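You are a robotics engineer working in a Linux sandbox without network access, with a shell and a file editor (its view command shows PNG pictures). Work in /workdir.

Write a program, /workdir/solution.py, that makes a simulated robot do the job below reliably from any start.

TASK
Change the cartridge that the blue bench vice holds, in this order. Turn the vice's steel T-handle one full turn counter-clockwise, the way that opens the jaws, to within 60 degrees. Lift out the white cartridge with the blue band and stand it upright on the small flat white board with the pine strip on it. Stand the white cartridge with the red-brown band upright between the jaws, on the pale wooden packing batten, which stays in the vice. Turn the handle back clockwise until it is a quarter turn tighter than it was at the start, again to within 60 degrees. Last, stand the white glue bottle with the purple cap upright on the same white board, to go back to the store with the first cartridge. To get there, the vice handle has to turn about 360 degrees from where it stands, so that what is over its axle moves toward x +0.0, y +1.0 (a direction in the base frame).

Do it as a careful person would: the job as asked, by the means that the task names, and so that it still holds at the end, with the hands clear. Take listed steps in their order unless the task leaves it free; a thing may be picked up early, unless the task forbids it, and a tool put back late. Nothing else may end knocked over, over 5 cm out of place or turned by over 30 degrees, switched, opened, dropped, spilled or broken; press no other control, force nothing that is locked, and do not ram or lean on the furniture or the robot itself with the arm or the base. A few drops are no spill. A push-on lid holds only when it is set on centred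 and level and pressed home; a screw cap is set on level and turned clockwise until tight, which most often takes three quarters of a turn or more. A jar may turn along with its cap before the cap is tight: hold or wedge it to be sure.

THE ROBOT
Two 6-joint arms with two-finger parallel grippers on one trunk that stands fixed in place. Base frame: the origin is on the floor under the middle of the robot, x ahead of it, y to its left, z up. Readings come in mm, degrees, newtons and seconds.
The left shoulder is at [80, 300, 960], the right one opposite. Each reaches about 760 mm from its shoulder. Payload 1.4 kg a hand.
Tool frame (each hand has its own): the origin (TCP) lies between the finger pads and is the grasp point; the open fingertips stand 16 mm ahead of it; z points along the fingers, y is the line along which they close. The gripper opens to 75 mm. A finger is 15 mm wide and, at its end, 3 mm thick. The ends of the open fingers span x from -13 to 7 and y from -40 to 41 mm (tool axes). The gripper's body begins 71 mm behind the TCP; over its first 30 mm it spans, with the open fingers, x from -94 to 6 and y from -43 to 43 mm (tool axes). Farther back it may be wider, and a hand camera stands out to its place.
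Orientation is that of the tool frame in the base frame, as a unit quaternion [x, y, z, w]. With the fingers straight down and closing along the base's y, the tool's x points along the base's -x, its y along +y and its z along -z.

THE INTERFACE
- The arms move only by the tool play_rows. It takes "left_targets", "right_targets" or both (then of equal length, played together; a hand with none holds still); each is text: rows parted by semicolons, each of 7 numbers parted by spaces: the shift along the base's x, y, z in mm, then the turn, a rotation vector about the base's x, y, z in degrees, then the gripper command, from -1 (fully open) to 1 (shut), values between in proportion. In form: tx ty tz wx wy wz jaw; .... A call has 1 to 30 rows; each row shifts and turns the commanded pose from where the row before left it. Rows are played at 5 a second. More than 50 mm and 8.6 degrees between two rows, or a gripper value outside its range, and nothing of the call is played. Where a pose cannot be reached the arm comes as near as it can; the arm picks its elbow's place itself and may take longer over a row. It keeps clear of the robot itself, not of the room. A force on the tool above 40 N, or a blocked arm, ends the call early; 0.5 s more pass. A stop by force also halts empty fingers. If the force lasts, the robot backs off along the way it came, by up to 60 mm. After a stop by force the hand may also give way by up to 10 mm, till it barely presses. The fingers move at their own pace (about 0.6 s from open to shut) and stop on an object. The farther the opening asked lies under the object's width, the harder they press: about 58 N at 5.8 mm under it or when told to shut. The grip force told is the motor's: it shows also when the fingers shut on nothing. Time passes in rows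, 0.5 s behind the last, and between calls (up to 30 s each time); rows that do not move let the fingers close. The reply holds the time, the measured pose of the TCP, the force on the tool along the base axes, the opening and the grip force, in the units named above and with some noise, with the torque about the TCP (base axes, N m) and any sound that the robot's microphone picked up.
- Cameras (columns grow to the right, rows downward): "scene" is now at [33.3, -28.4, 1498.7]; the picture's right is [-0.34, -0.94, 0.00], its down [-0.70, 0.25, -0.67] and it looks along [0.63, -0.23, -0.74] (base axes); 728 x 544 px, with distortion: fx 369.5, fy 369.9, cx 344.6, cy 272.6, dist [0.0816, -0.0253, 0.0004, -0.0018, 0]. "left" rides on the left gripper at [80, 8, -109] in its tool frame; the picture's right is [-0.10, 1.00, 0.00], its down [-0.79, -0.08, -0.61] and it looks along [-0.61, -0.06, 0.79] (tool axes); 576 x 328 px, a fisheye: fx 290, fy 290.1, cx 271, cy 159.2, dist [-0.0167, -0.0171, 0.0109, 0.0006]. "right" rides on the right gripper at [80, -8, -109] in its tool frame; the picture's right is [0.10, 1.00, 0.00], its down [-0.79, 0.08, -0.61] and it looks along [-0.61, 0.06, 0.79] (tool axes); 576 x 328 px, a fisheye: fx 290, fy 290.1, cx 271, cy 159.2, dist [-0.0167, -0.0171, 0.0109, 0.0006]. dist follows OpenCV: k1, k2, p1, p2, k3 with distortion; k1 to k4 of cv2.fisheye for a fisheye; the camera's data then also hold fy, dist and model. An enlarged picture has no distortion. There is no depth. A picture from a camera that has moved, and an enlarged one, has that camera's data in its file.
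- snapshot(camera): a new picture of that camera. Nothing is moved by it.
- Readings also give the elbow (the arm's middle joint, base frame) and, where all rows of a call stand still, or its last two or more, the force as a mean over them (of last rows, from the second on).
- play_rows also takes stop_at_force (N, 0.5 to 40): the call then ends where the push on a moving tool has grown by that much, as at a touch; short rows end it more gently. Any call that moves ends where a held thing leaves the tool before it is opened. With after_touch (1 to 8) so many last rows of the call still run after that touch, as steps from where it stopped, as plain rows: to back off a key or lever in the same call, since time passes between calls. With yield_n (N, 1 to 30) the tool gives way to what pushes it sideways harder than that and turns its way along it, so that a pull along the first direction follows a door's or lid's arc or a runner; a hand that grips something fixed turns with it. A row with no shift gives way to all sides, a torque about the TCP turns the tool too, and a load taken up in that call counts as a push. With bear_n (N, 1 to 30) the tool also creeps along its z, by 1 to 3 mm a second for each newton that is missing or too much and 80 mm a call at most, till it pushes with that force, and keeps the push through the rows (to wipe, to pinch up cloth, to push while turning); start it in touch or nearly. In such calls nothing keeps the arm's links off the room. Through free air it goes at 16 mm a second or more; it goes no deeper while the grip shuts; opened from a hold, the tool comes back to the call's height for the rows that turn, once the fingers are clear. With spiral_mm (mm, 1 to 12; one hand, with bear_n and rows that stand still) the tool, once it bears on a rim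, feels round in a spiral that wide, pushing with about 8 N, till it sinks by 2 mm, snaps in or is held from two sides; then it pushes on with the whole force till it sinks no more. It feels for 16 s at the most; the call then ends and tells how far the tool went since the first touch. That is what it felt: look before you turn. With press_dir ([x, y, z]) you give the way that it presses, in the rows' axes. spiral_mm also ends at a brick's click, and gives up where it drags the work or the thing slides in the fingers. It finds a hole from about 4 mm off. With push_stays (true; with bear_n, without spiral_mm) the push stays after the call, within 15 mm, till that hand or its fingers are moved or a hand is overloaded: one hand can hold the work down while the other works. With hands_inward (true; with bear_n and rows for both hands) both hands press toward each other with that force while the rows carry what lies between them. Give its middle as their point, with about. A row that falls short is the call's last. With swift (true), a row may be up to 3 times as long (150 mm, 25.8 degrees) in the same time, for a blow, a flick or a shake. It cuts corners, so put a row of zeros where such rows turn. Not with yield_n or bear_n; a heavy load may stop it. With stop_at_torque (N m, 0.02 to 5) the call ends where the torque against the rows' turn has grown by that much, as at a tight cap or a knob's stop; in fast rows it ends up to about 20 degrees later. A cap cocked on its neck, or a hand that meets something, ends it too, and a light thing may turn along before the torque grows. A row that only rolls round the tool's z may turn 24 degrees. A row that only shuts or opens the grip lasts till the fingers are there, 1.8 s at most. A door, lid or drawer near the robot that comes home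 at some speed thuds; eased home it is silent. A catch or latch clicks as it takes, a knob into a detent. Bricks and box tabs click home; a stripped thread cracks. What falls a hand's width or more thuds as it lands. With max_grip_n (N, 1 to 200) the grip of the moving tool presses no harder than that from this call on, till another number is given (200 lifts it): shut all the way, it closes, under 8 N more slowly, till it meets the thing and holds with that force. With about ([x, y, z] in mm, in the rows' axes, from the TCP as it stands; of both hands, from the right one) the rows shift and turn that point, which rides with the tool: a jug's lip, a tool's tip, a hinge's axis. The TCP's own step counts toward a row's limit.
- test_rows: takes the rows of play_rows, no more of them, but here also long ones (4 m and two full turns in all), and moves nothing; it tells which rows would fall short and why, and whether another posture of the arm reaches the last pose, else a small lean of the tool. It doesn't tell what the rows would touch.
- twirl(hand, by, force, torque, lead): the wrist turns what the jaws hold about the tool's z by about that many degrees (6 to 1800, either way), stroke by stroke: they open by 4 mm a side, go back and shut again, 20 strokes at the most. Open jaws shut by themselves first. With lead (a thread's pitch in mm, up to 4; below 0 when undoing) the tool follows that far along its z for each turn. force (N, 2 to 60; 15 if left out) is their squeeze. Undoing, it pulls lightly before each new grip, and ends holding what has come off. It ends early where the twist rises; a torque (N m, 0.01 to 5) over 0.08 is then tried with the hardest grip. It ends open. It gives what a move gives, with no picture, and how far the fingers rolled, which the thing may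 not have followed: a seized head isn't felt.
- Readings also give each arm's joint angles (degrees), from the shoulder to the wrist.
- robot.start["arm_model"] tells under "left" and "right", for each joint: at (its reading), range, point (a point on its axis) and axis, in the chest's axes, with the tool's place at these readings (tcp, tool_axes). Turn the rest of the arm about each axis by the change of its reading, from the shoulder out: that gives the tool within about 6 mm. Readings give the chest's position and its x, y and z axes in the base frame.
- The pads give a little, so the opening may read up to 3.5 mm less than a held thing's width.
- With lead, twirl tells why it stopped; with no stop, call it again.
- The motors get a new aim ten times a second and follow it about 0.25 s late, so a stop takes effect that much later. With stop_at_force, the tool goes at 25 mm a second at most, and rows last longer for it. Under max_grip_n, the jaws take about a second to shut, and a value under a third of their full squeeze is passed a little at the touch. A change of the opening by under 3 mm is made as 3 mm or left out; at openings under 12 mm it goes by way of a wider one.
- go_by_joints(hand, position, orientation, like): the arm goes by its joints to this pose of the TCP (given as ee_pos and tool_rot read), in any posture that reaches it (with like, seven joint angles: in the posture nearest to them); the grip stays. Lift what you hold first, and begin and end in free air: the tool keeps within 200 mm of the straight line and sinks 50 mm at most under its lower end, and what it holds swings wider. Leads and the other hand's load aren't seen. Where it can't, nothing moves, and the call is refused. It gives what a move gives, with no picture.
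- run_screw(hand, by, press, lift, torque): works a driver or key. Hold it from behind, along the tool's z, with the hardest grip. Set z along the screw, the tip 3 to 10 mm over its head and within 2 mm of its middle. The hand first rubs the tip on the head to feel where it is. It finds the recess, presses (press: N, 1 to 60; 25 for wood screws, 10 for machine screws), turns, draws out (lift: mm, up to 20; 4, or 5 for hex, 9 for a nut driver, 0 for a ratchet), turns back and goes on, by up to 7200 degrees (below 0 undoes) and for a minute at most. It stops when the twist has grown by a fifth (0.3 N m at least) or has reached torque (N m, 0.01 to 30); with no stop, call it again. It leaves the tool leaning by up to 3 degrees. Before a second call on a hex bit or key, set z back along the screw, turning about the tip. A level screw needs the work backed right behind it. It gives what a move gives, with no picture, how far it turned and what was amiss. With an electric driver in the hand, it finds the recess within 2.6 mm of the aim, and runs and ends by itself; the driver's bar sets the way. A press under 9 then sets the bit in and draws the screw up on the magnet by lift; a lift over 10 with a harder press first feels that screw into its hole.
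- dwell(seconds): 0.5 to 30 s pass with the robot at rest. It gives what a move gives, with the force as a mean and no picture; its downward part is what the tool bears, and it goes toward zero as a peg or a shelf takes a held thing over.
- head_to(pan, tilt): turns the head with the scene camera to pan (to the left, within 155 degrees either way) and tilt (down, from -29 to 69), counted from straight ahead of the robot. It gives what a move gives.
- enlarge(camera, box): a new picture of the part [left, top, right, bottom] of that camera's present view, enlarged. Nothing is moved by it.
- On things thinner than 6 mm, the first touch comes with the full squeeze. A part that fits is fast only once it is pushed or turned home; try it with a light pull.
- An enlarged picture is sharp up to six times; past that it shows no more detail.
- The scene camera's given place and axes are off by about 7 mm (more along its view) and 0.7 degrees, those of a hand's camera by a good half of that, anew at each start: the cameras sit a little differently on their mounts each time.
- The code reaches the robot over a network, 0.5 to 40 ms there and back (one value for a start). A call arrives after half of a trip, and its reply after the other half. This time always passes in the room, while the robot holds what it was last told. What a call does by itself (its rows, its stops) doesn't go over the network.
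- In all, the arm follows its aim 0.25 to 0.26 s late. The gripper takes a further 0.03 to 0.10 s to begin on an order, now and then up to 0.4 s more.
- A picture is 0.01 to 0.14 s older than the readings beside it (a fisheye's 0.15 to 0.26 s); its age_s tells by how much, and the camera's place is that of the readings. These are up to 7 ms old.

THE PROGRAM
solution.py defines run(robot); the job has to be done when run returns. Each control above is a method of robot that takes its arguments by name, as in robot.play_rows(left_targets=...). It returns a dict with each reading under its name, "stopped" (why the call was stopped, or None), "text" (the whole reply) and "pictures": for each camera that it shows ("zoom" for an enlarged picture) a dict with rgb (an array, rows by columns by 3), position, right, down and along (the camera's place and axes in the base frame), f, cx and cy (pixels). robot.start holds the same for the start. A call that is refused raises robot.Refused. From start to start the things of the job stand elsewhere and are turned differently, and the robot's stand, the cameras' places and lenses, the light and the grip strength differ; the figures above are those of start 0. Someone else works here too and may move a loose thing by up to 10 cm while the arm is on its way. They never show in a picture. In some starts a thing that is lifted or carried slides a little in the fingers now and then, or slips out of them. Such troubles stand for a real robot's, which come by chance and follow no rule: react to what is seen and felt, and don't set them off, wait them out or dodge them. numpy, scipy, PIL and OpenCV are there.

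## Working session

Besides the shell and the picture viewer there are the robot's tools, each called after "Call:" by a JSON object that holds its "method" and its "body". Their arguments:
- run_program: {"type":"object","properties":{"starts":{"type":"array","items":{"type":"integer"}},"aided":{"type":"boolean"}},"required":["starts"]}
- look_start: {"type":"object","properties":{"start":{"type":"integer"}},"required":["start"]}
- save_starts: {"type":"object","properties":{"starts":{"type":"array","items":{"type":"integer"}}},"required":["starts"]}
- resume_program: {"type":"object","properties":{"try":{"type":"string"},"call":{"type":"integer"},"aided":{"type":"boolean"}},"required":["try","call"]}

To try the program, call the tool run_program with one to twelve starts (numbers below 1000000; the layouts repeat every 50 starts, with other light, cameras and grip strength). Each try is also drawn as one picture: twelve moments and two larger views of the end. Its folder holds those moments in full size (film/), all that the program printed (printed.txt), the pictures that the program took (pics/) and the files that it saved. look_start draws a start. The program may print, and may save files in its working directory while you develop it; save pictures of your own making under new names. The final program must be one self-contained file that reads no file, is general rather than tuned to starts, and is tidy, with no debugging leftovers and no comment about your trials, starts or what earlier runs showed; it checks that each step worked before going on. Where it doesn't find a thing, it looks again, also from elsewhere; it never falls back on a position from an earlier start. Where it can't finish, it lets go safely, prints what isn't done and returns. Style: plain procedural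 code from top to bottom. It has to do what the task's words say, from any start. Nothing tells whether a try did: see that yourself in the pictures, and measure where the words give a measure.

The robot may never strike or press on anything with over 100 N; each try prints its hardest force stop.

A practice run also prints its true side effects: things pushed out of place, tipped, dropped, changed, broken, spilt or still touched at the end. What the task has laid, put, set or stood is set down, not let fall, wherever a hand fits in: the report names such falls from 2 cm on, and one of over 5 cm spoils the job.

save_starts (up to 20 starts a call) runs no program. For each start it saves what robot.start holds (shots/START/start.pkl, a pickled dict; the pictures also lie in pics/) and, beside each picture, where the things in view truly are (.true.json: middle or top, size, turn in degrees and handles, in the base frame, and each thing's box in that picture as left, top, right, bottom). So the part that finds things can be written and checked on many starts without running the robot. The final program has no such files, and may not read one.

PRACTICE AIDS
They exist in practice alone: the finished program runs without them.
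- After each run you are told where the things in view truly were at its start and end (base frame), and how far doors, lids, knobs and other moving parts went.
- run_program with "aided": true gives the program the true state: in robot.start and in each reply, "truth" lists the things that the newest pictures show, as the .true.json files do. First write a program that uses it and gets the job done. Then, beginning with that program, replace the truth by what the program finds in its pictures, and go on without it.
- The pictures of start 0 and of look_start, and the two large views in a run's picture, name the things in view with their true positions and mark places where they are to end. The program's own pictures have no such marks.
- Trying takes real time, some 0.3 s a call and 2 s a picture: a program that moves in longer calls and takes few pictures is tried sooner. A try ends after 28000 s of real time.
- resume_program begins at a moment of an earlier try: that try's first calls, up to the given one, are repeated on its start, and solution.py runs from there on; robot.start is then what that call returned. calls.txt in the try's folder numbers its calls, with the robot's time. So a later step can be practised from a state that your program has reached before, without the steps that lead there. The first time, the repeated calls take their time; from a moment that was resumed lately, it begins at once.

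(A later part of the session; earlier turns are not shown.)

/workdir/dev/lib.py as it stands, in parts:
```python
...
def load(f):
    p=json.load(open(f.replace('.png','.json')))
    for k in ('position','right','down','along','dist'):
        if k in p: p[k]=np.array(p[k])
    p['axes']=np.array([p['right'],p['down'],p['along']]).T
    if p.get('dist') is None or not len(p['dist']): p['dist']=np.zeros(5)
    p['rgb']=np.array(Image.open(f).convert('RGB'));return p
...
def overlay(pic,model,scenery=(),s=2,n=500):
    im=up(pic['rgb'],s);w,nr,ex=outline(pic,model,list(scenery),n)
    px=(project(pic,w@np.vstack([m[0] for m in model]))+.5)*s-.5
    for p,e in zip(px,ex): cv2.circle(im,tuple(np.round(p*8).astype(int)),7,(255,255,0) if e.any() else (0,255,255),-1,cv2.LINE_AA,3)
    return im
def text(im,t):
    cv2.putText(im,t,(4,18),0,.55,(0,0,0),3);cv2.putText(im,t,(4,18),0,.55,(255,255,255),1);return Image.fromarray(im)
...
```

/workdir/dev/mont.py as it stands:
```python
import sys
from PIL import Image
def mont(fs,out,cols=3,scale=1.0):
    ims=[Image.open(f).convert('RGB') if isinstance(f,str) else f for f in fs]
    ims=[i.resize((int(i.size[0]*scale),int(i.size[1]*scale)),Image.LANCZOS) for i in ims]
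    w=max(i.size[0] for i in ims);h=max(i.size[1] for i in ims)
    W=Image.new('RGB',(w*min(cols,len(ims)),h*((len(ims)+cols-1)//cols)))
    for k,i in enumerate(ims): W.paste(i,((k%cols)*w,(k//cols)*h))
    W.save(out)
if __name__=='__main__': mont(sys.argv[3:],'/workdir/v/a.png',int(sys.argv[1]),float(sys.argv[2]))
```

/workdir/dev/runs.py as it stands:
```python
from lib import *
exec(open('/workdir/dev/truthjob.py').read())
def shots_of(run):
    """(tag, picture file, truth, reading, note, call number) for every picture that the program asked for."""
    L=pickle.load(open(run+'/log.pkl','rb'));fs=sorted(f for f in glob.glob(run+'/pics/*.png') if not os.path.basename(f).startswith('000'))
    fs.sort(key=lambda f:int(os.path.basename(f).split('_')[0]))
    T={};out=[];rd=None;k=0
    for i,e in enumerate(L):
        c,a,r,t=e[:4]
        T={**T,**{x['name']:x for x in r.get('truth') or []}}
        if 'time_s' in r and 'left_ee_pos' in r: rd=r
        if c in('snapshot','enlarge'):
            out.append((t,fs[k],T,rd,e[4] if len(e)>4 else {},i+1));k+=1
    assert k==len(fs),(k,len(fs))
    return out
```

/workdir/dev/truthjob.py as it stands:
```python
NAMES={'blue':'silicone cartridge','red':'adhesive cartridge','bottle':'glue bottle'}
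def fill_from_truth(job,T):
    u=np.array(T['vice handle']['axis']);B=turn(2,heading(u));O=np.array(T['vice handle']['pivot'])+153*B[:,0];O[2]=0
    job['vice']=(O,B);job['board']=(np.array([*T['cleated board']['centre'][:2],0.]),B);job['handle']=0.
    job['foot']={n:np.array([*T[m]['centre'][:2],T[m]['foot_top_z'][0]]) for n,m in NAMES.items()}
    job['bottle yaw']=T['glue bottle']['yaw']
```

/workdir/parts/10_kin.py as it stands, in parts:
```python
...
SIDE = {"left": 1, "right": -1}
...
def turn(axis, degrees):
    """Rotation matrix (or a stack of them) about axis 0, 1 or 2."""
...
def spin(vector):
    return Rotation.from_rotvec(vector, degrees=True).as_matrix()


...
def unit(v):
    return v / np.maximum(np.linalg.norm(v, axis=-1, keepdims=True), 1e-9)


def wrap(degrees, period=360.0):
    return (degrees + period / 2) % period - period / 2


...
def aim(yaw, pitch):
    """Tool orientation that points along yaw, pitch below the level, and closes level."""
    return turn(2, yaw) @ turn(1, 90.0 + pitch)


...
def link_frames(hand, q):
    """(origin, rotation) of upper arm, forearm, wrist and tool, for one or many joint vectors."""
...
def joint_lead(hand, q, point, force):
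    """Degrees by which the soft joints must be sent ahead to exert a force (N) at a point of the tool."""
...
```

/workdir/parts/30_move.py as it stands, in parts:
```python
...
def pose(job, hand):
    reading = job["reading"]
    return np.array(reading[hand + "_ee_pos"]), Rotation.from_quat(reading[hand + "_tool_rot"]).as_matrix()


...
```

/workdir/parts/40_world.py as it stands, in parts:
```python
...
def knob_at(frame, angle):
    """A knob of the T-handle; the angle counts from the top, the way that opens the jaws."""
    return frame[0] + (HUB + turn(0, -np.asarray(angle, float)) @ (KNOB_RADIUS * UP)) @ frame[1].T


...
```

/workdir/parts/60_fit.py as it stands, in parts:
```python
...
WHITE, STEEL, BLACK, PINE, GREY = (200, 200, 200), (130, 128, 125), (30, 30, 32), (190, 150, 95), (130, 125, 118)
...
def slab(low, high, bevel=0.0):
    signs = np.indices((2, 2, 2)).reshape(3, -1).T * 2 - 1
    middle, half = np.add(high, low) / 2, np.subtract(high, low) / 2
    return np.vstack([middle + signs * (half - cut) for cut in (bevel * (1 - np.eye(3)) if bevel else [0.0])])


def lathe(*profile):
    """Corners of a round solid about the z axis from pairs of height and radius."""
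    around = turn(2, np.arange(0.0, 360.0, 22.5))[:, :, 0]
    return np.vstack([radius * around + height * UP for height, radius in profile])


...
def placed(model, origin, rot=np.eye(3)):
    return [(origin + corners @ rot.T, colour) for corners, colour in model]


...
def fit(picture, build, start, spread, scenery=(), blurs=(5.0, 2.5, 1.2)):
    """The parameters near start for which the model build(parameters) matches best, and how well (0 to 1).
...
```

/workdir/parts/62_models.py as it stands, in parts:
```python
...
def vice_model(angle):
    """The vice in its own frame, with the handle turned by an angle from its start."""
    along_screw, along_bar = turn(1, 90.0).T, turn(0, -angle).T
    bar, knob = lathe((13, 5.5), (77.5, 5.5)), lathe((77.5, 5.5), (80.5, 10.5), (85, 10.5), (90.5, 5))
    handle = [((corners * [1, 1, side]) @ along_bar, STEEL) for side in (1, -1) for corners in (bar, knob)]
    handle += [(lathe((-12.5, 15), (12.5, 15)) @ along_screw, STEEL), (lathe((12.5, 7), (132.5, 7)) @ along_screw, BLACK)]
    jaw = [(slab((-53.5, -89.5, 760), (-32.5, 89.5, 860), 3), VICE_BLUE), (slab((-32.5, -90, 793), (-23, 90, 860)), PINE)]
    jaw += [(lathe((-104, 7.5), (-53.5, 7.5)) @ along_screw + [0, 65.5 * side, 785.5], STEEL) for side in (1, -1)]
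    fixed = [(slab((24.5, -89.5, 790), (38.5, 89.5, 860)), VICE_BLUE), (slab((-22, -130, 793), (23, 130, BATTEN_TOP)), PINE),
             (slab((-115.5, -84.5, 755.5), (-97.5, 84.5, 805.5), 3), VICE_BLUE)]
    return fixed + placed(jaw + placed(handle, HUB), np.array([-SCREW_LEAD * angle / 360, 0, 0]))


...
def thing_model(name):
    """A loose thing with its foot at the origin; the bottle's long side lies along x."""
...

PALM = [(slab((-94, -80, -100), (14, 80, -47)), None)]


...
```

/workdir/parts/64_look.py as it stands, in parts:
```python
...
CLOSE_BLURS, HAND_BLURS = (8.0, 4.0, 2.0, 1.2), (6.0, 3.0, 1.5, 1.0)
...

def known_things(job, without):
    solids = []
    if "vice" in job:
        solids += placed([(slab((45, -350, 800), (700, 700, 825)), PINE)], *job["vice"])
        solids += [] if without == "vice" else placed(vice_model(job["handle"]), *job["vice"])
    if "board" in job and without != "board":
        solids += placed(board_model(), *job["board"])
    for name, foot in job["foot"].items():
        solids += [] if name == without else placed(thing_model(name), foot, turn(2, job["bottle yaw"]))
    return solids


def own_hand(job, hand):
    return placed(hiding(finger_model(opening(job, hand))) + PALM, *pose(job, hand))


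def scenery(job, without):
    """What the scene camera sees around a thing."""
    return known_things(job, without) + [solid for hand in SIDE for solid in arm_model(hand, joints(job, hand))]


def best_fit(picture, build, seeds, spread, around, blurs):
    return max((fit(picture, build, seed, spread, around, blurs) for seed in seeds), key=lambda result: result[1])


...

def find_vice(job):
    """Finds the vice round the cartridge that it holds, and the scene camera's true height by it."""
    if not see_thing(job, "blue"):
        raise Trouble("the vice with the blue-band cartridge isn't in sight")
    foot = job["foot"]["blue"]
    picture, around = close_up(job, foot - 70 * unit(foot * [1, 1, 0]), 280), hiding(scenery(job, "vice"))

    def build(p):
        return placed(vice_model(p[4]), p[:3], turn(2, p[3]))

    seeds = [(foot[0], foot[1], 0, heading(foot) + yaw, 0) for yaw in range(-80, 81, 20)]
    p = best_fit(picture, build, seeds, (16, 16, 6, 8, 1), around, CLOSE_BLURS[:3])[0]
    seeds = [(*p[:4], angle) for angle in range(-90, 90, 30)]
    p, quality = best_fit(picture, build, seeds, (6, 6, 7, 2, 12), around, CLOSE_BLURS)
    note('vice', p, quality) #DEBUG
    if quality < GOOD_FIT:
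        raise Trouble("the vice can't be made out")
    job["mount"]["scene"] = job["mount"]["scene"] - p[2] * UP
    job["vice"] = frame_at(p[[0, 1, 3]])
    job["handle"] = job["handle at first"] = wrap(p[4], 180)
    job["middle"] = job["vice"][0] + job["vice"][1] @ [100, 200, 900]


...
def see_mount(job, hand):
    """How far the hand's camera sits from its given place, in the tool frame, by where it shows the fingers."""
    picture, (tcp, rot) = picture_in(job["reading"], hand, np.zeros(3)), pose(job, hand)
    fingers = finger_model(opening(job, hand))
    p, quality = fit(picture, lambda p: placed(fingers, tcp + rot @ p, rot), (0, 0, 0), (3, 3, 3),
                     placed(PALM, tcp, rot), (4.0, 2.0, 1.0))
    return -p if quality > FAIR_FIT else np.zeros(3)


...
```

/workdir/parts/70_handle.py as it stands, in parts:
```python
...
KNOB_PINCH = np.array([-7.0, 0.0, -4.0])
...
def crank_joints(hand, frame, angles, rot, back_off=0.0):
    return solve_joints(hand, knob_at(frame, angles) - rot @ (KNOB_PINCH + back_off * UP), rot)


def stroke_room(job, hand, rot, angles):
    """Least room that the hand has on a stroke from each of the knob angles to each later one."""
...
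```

Call:
{"method": "resume_program", "body": {"try": "010_start14", "call": 63}}

```text
start 14: the program ran to its end; ended at 106 s after 10 calls; force stops 0; side effects: none; picture: runs/011_start14/film.png
truly, at the start (base frame, mm): vice handle middle [201.0, -510.0, 777.0], turned to 720.0 degrees (shut 0.0, open 4900.0); silicone cartridge middle [362.0, -490.0, 940.0], turned 0.0 degrees; cleated board middle [570.0, -405.0, 868.0], turned 90.0 degrees; adhesive cartridge middle [487.0, -120.0, 977.0], turned -96.0 degrees; pale batten middle [361.0, -510.0, 808.0], turned 0.0 degrees; glue bottle middle [471.0, -196.0, 947.0], turned 145.0 degrees; vice jaw middle [322.0, -510.0, 813.0], slid to 6.0 (shut -2.0, open 55.0); worktop end piece middle [620.0, -655.0, 914.0], turned 0.0 degrees
truly, at the end (base frame, mm): vice handle middle [201.0, -510.0, 777.0], turned to 708.7 degrees (shut 0.0, open 4900.0); silicone cartridge middle [362.0, -490.0, 940.0], turned 0.0 degrees; cleated board middle [570.0, -405.0, 868.0], turned 90.0 degrees; adhesive cartridge middle [487.0, -120.0, 977.0], turned -96.0 degrees; pale batten middle [361.0, -510.0, 808.0], turned 0.0 degrees; glue bottle middle [471.0, -196.0, 947.0], turned 145.0 degrees; vice jaw middle [322.0, -510.0, 813.0], slid to 5.9 (shut -2.0, open 55.0); pine cleat middle [570.0, -405.0, 886.0], turned 90.0 degrees
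truly, parts that move: vice handle turns from 0 (shut) to 4900 (open) degrees: 720 at the start, 708.7 to 720.9 on the way, 708.7 at the end; vice jaw slides from -2 (shut) to 55 (open) mm: 6 at the start, 5.9 to 6 on the way, 5.9 at the end
l short: row 1 (row 1: joint 4 at its end (1 is at the shoulder); short by 32.0 mm and 0.0 degrees; another posture of the arm reaches the last pose)', 'right hand would fall short': 'row 1 (row 1: joint 4 at its end (1 is at the shoulder); short by 32.0 mm and 0.0 degrees; another posture of the arm reaches the last pose)', 'pictures': {}}
-470 right hand would fall short: row 1, 2, 3 (row 1: joint 4 at its end (1 is at the shoulder); short by 32.0 mm and 0.0 degrees; no clear posture reaches the last pose from here; it does with the tool turned by [-21.0, 21.0, 0.0] degrees about the base axes)
-460 {'stopped': None, 'text': 'right hand would fall short: row 1 (row 1: joint 4 at its end (1 is at the shoulder); short by 32.0 mm and 0.0 degrees; another posture of the arm reaches the last pose)', 'right hand would fall short': 'row 1 (row 1: joint 4 at its end (1 is at the shoulder); short by 32.0 mm and 0.0 degrees; another posture of the arm reaches the last pose)', 'pictures': {}}
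-460 right hand would fall short: row 1, 2, 3 (row 1: joint 4 at its end (1 is at the shoulder); short by 32.0 mm and 0.0 degrees; no clear posture reaches the last pose from here; it does with the tool turned by [0.0, 30.0, 0.0] degrees about the base axes)
-450 {'stopped': None, 'text': 'right hand would fall short: row 1 (row 1: joint 4 at its end (1 is at the shoulder); short by 32.0 mm and 0.0 degrees; another posture of the arm reaches the last pose)', 'right hand would fall short': 'row 1 (row 1: joint 4 at its end (1 is at the shoulder); short by 32.0 mm and 0.0 degrees; another posture of the arm reaches the last pose)', 'pictures': {}}
-450 right hand would fall short: row 1, 2, 3 (row 1: joint 4 at its end (1 is at the shoulder); short by 32.0 mm and 0.0 degrees; no clear posture reaches the last pose from here; it does with the tool turned by [0.0, 30.0, 0.0] degrees about the base axes)
-430 {'stopped': None, 'text': 'right hand would fall short: row 1, 2, 3 (row 1: joint 4 at its end (1 is at the shoulder); short by 32.0 mm and 0.0 degrees; no clear posture reaches the last pose from here)', 'right hand would fall short': 'row 1, 2, 3 (row 1: joint 4 at its end (1 is at the shoulder); short by 32.0 mm and 0.0 degrees; no clear posture reaches the last pose from here)', 'pictures': {}}
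-430 right hand would fall short: row 1, 2, 3 (row 1: joint 4 at its end (1 is at the shoulder); short by 32.0 mm and 0.0 degrees; no clear posture reaches the last pose from here)
```

```bash
cd /workdir; cat > dev/t22.py <<'E'
from lib import *
exec(open('dev/truthjob.py').read())
def truth(s):
    T={}
    for c in ['scene','right','left']:
        for t in json.load(open(f'shots/{s}/pics/000_{c}.true.json'))['things']: T[t['name']]=t
    return T
if __name__=='__main__':
  job={};fill_from_truth(job,truth(14));job['vice']=(job['vice'][0]+[4,20,3],job['vice'][1]);hand='right'
  angles=np.arange(-200,50,10.);print('    ',angles.astype(int))
  for facing in (-90,90):
    for lean in range(-90,91,10):
        rot=aim(facing,90.+lean);R=stroke_room(job,hand,rot,angles)
        if np.diag(R).max()>0: print(facing,'%4d'%lean,' '.join('%4d'%x if x>-9 else '   .' for x in np.diag(R)))
  for a in (-150,-90,0,15):
    rot=aim(-90,90.);q=crank_joints(hand,job['vice'],np.array(a*1.),rot);t=unit(knob_at(job['vice'],a+1.)-knob_at(job['vice'],a-1.))
    l=joint_lead(hand,q,KNOB_PINCH,12*t);print(a,q,l,link_frames(hand,q+l)[3][0]-link_frames(hand,q)[3][0])
E
python3 dev/t22.py; grep -h "   crank" runs/010_start{0,13}/notes.txt | cut -c1-60 | awk '{printf "%s:%s(%s) ", $3,$4,$6} NR%8==0{print ""}'
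```

```text
     [-200 -190 -180 -170 -160 -150 -140 -130 -120 -110 -100  -90  -80  -70  -60  -50  -40  -30  -20  -10    0   10   20   30   40]
-90  -40    .    .    .    .    .    .    .    .    .    .    .   -7   -5   -5   -5   -4    0    4    9   12   13   12    7    0   -8
-90  -30    .    .    .    .    .    .    .    .    .    .   -7   -5   -4   -4    1    9   18   26   31   35   34   23   11    0   -7
-90  -20    .    .    .    .    .    .    .    .    .   -7   -2   -2    0    9   19   30   40   45   45   44   39   27   14    1   -7
-90  -10    .    .    .    .    .    .    .    .   -7    4    7   13   21   30   35   38   41   45   44   44   43   29   15    1   -6
-90    0    .    .    .    .    .    .    .   -7   14   20   21   26   28   32   35   38   41   44   44   44   43   29   15    2   -6
-90   10    .    .    .    .    .    .   -7   17   21   21   21   26   28   32   35   38   42   44   44   44   41   27   13    1   -7
-90   20    .    .    .    .    .   -7   17   21   21   20   21   26   28   32   35   38   37   35   36   38   39   25   11    0    .
-90   30    .    .    .    .   -7   17   20   20   20   21   22   14    6    0   -3   -5   -5   -4   -1    3    9   16   10    0    .
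-90   40    .    .    .   -7   17   21   17    2    .    .    .    .    .    .    .    .    .    .    .    .    .    .   -4   -1    .
-90   50    .    .   -7    4    .    .    .    .    .    .    .    .    .    .    .    .    .    .    .    .    .    .    .    .    .
-150 [-66.1  37.2 129.8  13.1  -0.   23.9] [ -0.9  -2.7  -3.5 -11.7  -3.4  -0. ] [ 22.5 -88.1  19.6]
-90 [-68.9  29.2 118.3  32.6  -0.   21.1] [ 0.  -2.4 -1.3  2.4  0.9 -0. ] [ 4.8 -5.  16.5]
0 [-62.3   3.8 129.7  46.5  -0.   27.7] [ 1.   0.7  2.8 14.4  5.2 -0. ] [-20.   75.8  12.6]
15 [-60.    0.1 134.2  45.6  -0.   30. ] [ 1.   1.1  3.  13.   5.1 -0. ] [-22.5  72.3   9. ]
12:9.50(6.10) 33:34.40(5.80) 58:57.70(6.20) 82:81.40(6.50) 90:90.50(5.90) -80:-85.20(8.90) -73:-75.00(10.10) -51:-49.90(9.70) 
-26:-24.10(9.20) 0:7.30(7.70) 31:37.00(6.20) 61:61.90(5.70) 86:86.00(5.50) 90:90.20(5.90) -79:-84.70(11.30) -73:-72.90(11.40) 
-49:-48.30(11.20) -24:-16.90(9.40) 0:9.90(7.40) -3:-8.10(8.00) -32:-34.20(7.40) -58:-59.50(6.80) -83:-83.40(6.80) -91:-89.80(7.60) 
84:85.70(8.60) 62:61.50(8.50) 37:37.00(8.40) 13:7.40(7.10) -17:-17.20(7.00) -41:-40.30(7.30) -64:-64.10(7.40) -88:-87.40(7.90) 
87:90.10(9.30) 66:67.80(10.50) 44:51.90(13.40) 28:44.40(17.70) 20:34.90(21.20) -11:-10.50(8.10) -35:-32.90(8.50) -57:-56.30(8.80) 
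-80:-78.70(10.00) -88:-86.60(10.90) 12:6.40(6.60) 18:14.90(7.20) 39:42.00(6.70) 66:65.80(6.70) 90:90.00(6.60) -78:-87.60(7.80) 
-76:-82.30(9.60) -70:-74.40(10.90) -62:-63.50(11.20) -39:-38.10(10.80) -14:-12.00(10.30) 12:19.50(8.90) 44:51.50(7.40) 75:79.90(6.30) 
104:106.30(5.40) -56:-62.90(10.50) -51:-51.90(10.80) -28:-26.50(10.40) -4:-0.90(9.80) -20:-25.20(7.10) -49:-51.80(6.20) -76:-76.70(5.90) 
-83:-83.90(5.60) 83:91.80(8.10) 80:87.30(10.10) 75:79.10(11.10) 55:54.50(10.90) 31:26.30(10.20) 2:-8.30(8.10) -32:-34.40(7.50) 
-58:-59.30(7.20) -74:-74.50(7.00) 95:101.20(10.30) 89:92.70(11.30) 69:67.80(11.10) 44:41.70(10.70) 18:14.50(10.10) -10:-11.20(9.80) 
-35:-33.60(10.20) -58:-57.80(10.20) -82:-81.70(10.20) -89:-88.20(10.50) 
```

```bash
cd /workdir; cat > dev/runs2.py <<'E'
from lib import *
exec(open('/workdir/dev/truthjob.py').read())
def pics_of(run):
    """call number -> (picture, reading, job state before)"""
    L=pickle.load(open(run+'/log.pkl','rb'));fs=sorted(f for f in glob.glob(run+'/pics/*.png') if not os.path.basename(f).startswith('000'))
    fs.sort(key=lambda f:int(os.path.basename(f).split('_')[0]))
    out={};k=0;rd=None
    for i,(c,a,r,_,st) in enumerate(L):
        if 'left_ee_pos' in r: rd=r
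        if c in('snapshot','enlarge'):
            out[i+1]=(fs[k],dict(st,reading=rd));k+=1
    assert k==len(fs)
    return out
def notes_of(run,kind): return [(n,a) for n,a in pickle.load(open(run+'/notes.pkl','rb')) if a[0].strip()==kind]
def cam_pic(f,job):
    pic=load(f);c=os.path.basename(f).split('_')[1][:-4]
    pic['position']=pic['position']+(pose(job,c)[1]@job['mount'][c] if c in SIDE else job['mount']['scene'])
    return pic
E
cat > dev/s5.py <<'E'
from runs2 import *
ims=[]
for run in sys.argv[2:]:
    P=pics_of(run)
    for n,a in notes_of(run,'hand'):
        if a[2]!=sys.argv[1]: continue
        f,job=P[n];pic=cam_pic(f,job);hand,name,p=a[1:4];tcp,rot=pose(job,hand)
        m=placed(vice_model(p[6]),*job['vice']) if name=='vice' else placed(thing_model(name),job['foot'][name],turn(2,p[6]))
        m=placed(placed(m,p[:3]-tcp),tcp,spin(p[3:6]))
        ims.append(text(overlay(pic,m,own_hand(job,hand),1,250),'%s %d q%.2f %s'%(run[-7:],n,a[4],a[5])))
mont(ims[:12],'v/a.png',3)
E
python3 dev/s5.py bottle runs/010_start0 runs/010_start13
```

```text
(no output)
```

View /workdir/v/a.png

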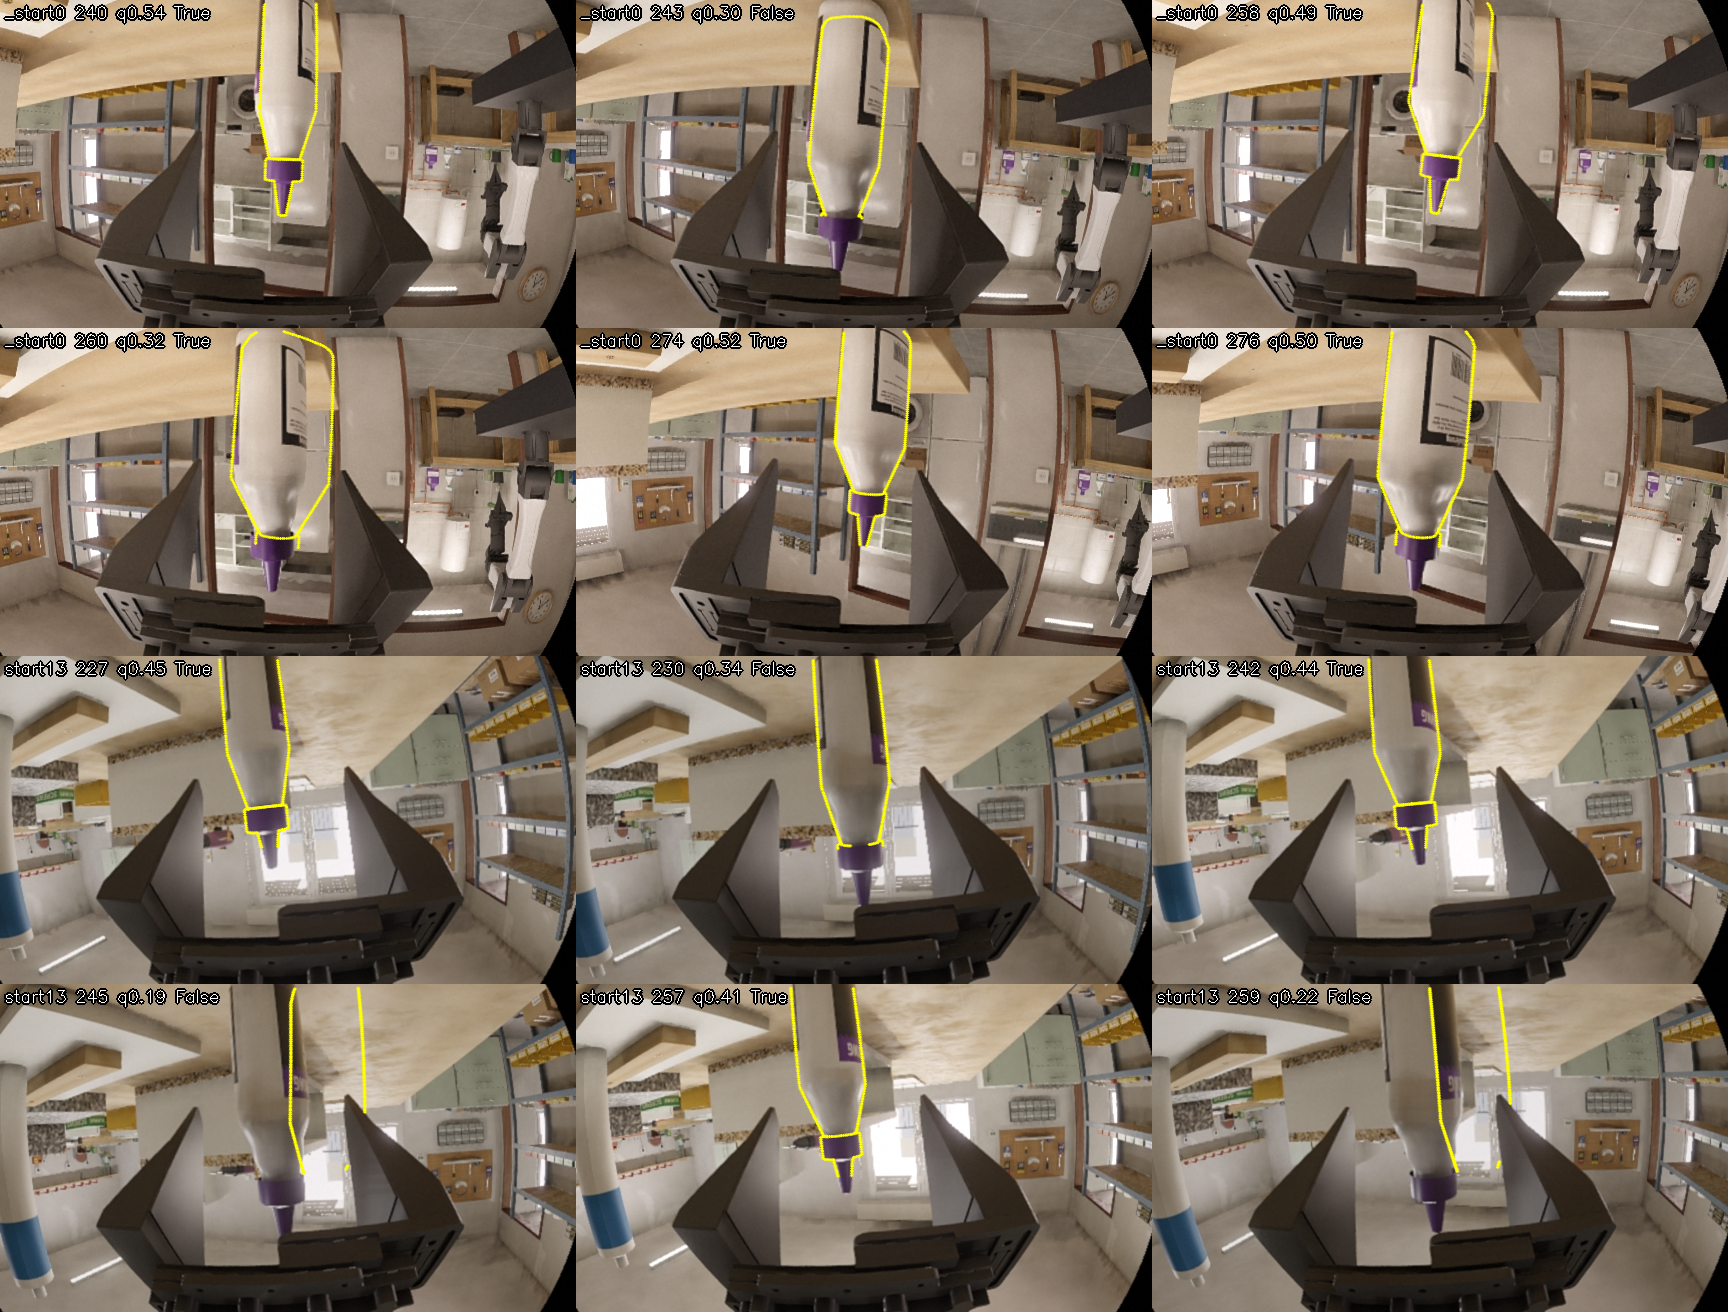

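```bash
cd /workdir; python3 - <<'E'
p='/workdir/parts/62_models.py';s=open(p).read()
s=s.replace('''    handle = [((corners * [1, 1, side]) @ along_bar, STEEL) for side in (1, -1) for corners in (bar, knob)]
    handle += [(lathe((-12.5, 15), (12.5, 15)) @ along_screw, STEEL), (lathe((12.5, 7), (132.5, 7)) @ along_screw, BLACK)]
''','''    handle = [(lathe((-12.5, 15), (12.5, 15)) @ along_screw, STEEL), (lathe((12.5, 7), (132.5, 7)) @ along_screw, BLACK)]
    handle += [((corners * [1, 1, side]) @ along_bar, STEEL) for side in (1, -1) for corners in (bar, knob)]
''')
s=s.replace('''    """The vice in its own frame, with the handle turned by an angle from its start."""''','''    """The vice in its own frame, with the handle at an angle; the last four solids are the handle's bar and knobs."""''')
s=s.replace('''PALM = [(slab((-94, -80, -100), (14, 80, -47)), None)]
''','''def palm_model(front):
    return [(slab((-94, -80, -100), (14, 80, front)), None)]


STAND = [(slab((-70, -435, 0), (160, 435, 856)), BLACK)]
''')
open(p,'w').write(s)
p='/workdir/parts/64_look.py';s=open(p).read()
s=s.replace("+ PALM, *pose","+ palm_model(-62), *pose").replace("placed(PALM, tcp, rot)","placed(palm_model(-47), tcp, rot)")
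s=s.replace('''def known_things(job, without):
    solids = []''','''def known_things(job, without):
    solids = list(STAND)''')
s=s.replace('''def find_vice(job):''','''def handle_angle(picture, vice_at, around, near):
    """The angle, within a quarter turn of near, at which the bar and knobs of the model vice_at(angle) match best."""
    seeds = [(0, 0, 0, near + angle) for angle in range(-90, 90, 15)]
    p, quality = best_fit(picture, lambda p: placed(vice_at(p[3])[-4:], p[:3]), seeds, (1.5, 1.5, 1.5, 6),
                          around + vice_at(near)[:-4], (2.5, 1.2))
    note('angle', near, p, quality) #DEBUG
    return near + wrap(p[3] - near, 180)


def find_vice(job):''')
open(p,'w').write(s)
E
cat > dev/t23.py <<'E'
from runs import *
import time
def note(*a): global Q;Q=a[-1]
M=pickle.load(open('dev/mounts.pkl','rb'));print(type(M),list(M)[:3])
part=int(sys.argv[1])
for run in sorted(glob.glob('runs/009_*'))[part::2]:
    S=shots_of(run);job={};fill_from_truth(job,S[3][2]);out=run[-7:]
    for tag,f,T,rd,nt,_ in S:
        if tag not in('vice','handle look'): continue
        pic=load(f);job['reading']=rd;true=720-T['vice handle']['now'];job['handle']=true+25;O,B=job['vice']
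        job['foot']={n:np.array([*T[m]['centre'][:2],T[m]['foot_top_z'][0]]) for n,m in NAMES.items()}
        t0=time.time()
        if tag=='vice':
            around=scenery(job,'vice');build=lambda p:placed(vice_model(p[3]),O+p[:3],B)
            p,q=fit(pic,build,(0,0,0,true+25),(10,10,10,12),around,CLOSE_BLURS)
            a=handle_angle(pic,lambda a:build([*p[:3],a]),around,true+25)
        else:
            hand=os.path.basename(f).split('_')[1][:-4];tcp,rot=pose(job,hand)
            around=own_hand(job,hand)+known_things(job,'vice')
            build=lambda p:placed(placed(vice_model(p[6]),O+p[:3]-tcp,B),tcp,spin(p[3:6]))
            p,q=fit(pic,build,(0,)*6+(true+25,),(11,11,11,3,3,3,8),around,HAND_BLURS)
            a=handle_angle(pic,lambda a:build([*p[:6],a]),around,true+25)
        out+=' %s%.0f/%.2f'%('S' if tag=='vice' else '',wrap(a-true,180),Q)
    print(out,'%.1f'%(time.time()-t0),flush=True)
E
(python3 dev/t23.py 0 > /tmp/a.txt 2>&1 &); python3 dev/t23.py 1 > /tmp/b.txt 2>&1; sleep 15; cat /tmp/a.txt /tmp/b.txt
```

```text
<class 'dict'> [(1, 'right'), (1, 'left'), (2, 'right')]
angle 25.0 [-0.4  0.9 -0.6 -0.1] 0.646129310131073
Traceback (most recent call last):
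  File "/workdir/dev/t23.py", line 23, in <module>
    out+=' %s%.0f/%.2f'%('S' if tag=='vice' else '',wrap(a-true,180),Q)
                                                                     ^
NameError: name 'Q' is not defined. Did you mean: 'q'?
<class 'dict'> [(1, 'right'), (1, 'left'), (2, 'right')]
angle 25.0 [-0.8 -0.4 -1.1 -0.8] 0.614313542842865
Traceback (most recent call last):
  File "/workdir/dev/t23.py", line 23, in <module>
    out+=' %s%.0f/%.2f'%('S' if tag=='vice' else '',wrap(a-true,180),Q)
                                                                     ^
NameError: name 'Q' is not defined. Did you mean: 'q'?
```

```bash
cd /workdir; sed -i 's/^def note(\*a): global Q;Q=a\[-1\]/import lib\ndef _n(*a): global Q;Q=a[-1]\nlib.note=_n/' dev/t23.py; (python3 dev/t23.py 0 > /tmp/a.txt 2>&1 &); python3 dev/t23.py 1 > /tmp/b.txt 2>&1; sleep 15; cat /tmp/a.txt /tmp/b.txt
```

```text
<class 'dict'> [(1, 'right'), (1, 'left'), (2, 'right')]
_start1 S-0/0.65 -0/0.52 1/0.41 36/0.50 -1/0.56 -1/0.45 S-0/0.63 -0/0.60 -1/0.51 0/0.52 0/0.52 0/0.55 1/0.52 S4/0.52 5.9
start13 S-2/0.63 -0/0.63 2/0.59 -1/0.71 1/0.32 0/0.56 1/0.53 S-2/0.66 -0/0.60 2/0.63 4/0.53 -0/0.53 -0/0.56 -1/0.57 -1/0.58 S-0/0.57 5.7
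_start2 S-1/0.65 -1/0.63 1/0.58 -1/0.74 0/0.58 S-1/0.66 -2/0.65 2/0.65 2/0.60 -1/0.54 -1/0.56 -1/0.54 -1/0.55 -1/0.51 S-0/0.56 5.4
start23 S0/0.67 0/0.59 2/0.57 2/0.70 1/0.58 S0/0.69 -2/0.65 1/0.61 -1/0.63 3/0.60 -1/0.54 -1/0.52 -2/0.51 S0/0.57 7.7
start28 S47/0.33 0/0.55 -1/0.36 -9/0.55 -16/0.57 1/0.45 1/0.59 S56/0.24 -1/0.49 46/0.47 -0/0.56 S-3/0.71 1.4
<class 'dict'> [(1, 'right'), (1, 'left'), (2, 'right')]
start11 S-1/0.61 -0/0.45 -0/0.49 -0/0.53 S-1/0.63 -0/0.42 8/0.48 5/0.44 S1/0.51 4.4
start15 S-0/0.65 0/0.61 2/0.59 10/0.72 -65/0.51 S-0/0.67 -0/0.63 0/0.58 1/0.52 -1/0.51 -0/0.53 -1/0.58 -1/0.54 -0/0.55 S-1/0.52 5.2
start20 S-65/0.00 -1/0.56 11/0.38 -1/0.37 -3/0.58 -1/0.56 14/0.49 1/0.48 -0/0.39 -2/0.55 S-65/0.00 -1/0.43 -0/0.58 0/0.57 -0/0.40 0/0.61 0/0.57 -2/0.55 S-65/0.00 1.6
start26 S-1/0.61 -2/0.45 -4/0.43 -6/0.45 S-0/0.62 1/0.42 2/0.50 1/0.59 S-0/0.63 5.4
_start6 S-0/0.56 1/0.41 -46/0.51 -0/0.54 S-0/0.55 0/0.44 1/0.43 -0/0.43 21/0.53 S1/0.61 4.3
_start9 S-1/0.74 -1/0.52 1/0.37 -2/0.50 -2/0.50 S12/0.45 -2/0.42 73/0.44 0/0.48 S-0/0.61 3.7
```

```bash
cd /workdir; cat > dev/t24.py <<'E'
from runs import *
import lib
def _n(*a): global Q;Q=a[-1]
lib.note=_n
W={1:[3],15:[3,4],20:[2,6],6:[2,8],9:[5,7],28:[4,9]};ims=[]
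for s,ks in W.items():
    run=f'runs/009_start{s}';S=shots_of(run);job={};fill_from_truth(job,S[3][2])
    for k,(tag,f,T,rd,nt,_) in enumerate([x for x in S if x[0] in('vice','handle look')]):
        if k not in ks: continue
        pic=load(f);job['reading']=rd;true=720-T['vice handle']['now'];job['handle']=true+25;O,B=job['vice']
        job['foot']={n:np.array([*T[m]['centre'][:2],T[m]['foot_top_z'][0]]) for n,m in NAMES.items()}
        if tag=='vice':
            around=scenery(job,'vice');build=lambda p:placed(vice_model(p[3]),O+p[:3],B)
            p,q=fit(pic,build,(0,0,0,true+25),(10,10,10,12),around,CLOSE_BLURS);p=p[:3]
        else:
            hand=os.path.basename(f).split('_')[1][:-4];tcp,rot=pose(job,hand)
            around=own_hand(job,hand)+known_things(job,'vice')
            build=lambda p:placed(placed(vice_model(p[6]),O+p[:3]-tcp,B),tcp,spin(p[3:6]))
            p,q=fit(pic,build,(0,)*6+(true+25,),(11,11,11,3,3,3,8),around,HAND_BLURS);p=p[:6]
        a=handle_angle(pic,lambda a:build([*p,a]),around,true+25)
        im=overlay(pic,build([*p,a]),around,1,300)
        if tag=='vice': im=cv2.resize(im,(438,328))
        ims.append(text(im,'%d/%d true %.0f err %.0f q%.2f %.2f'%(s,k,true,a-true,q,Q)))
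mont(ims,'v/a.png',3)
E
python3 dev/t24.py
```

```text
(no output)
```

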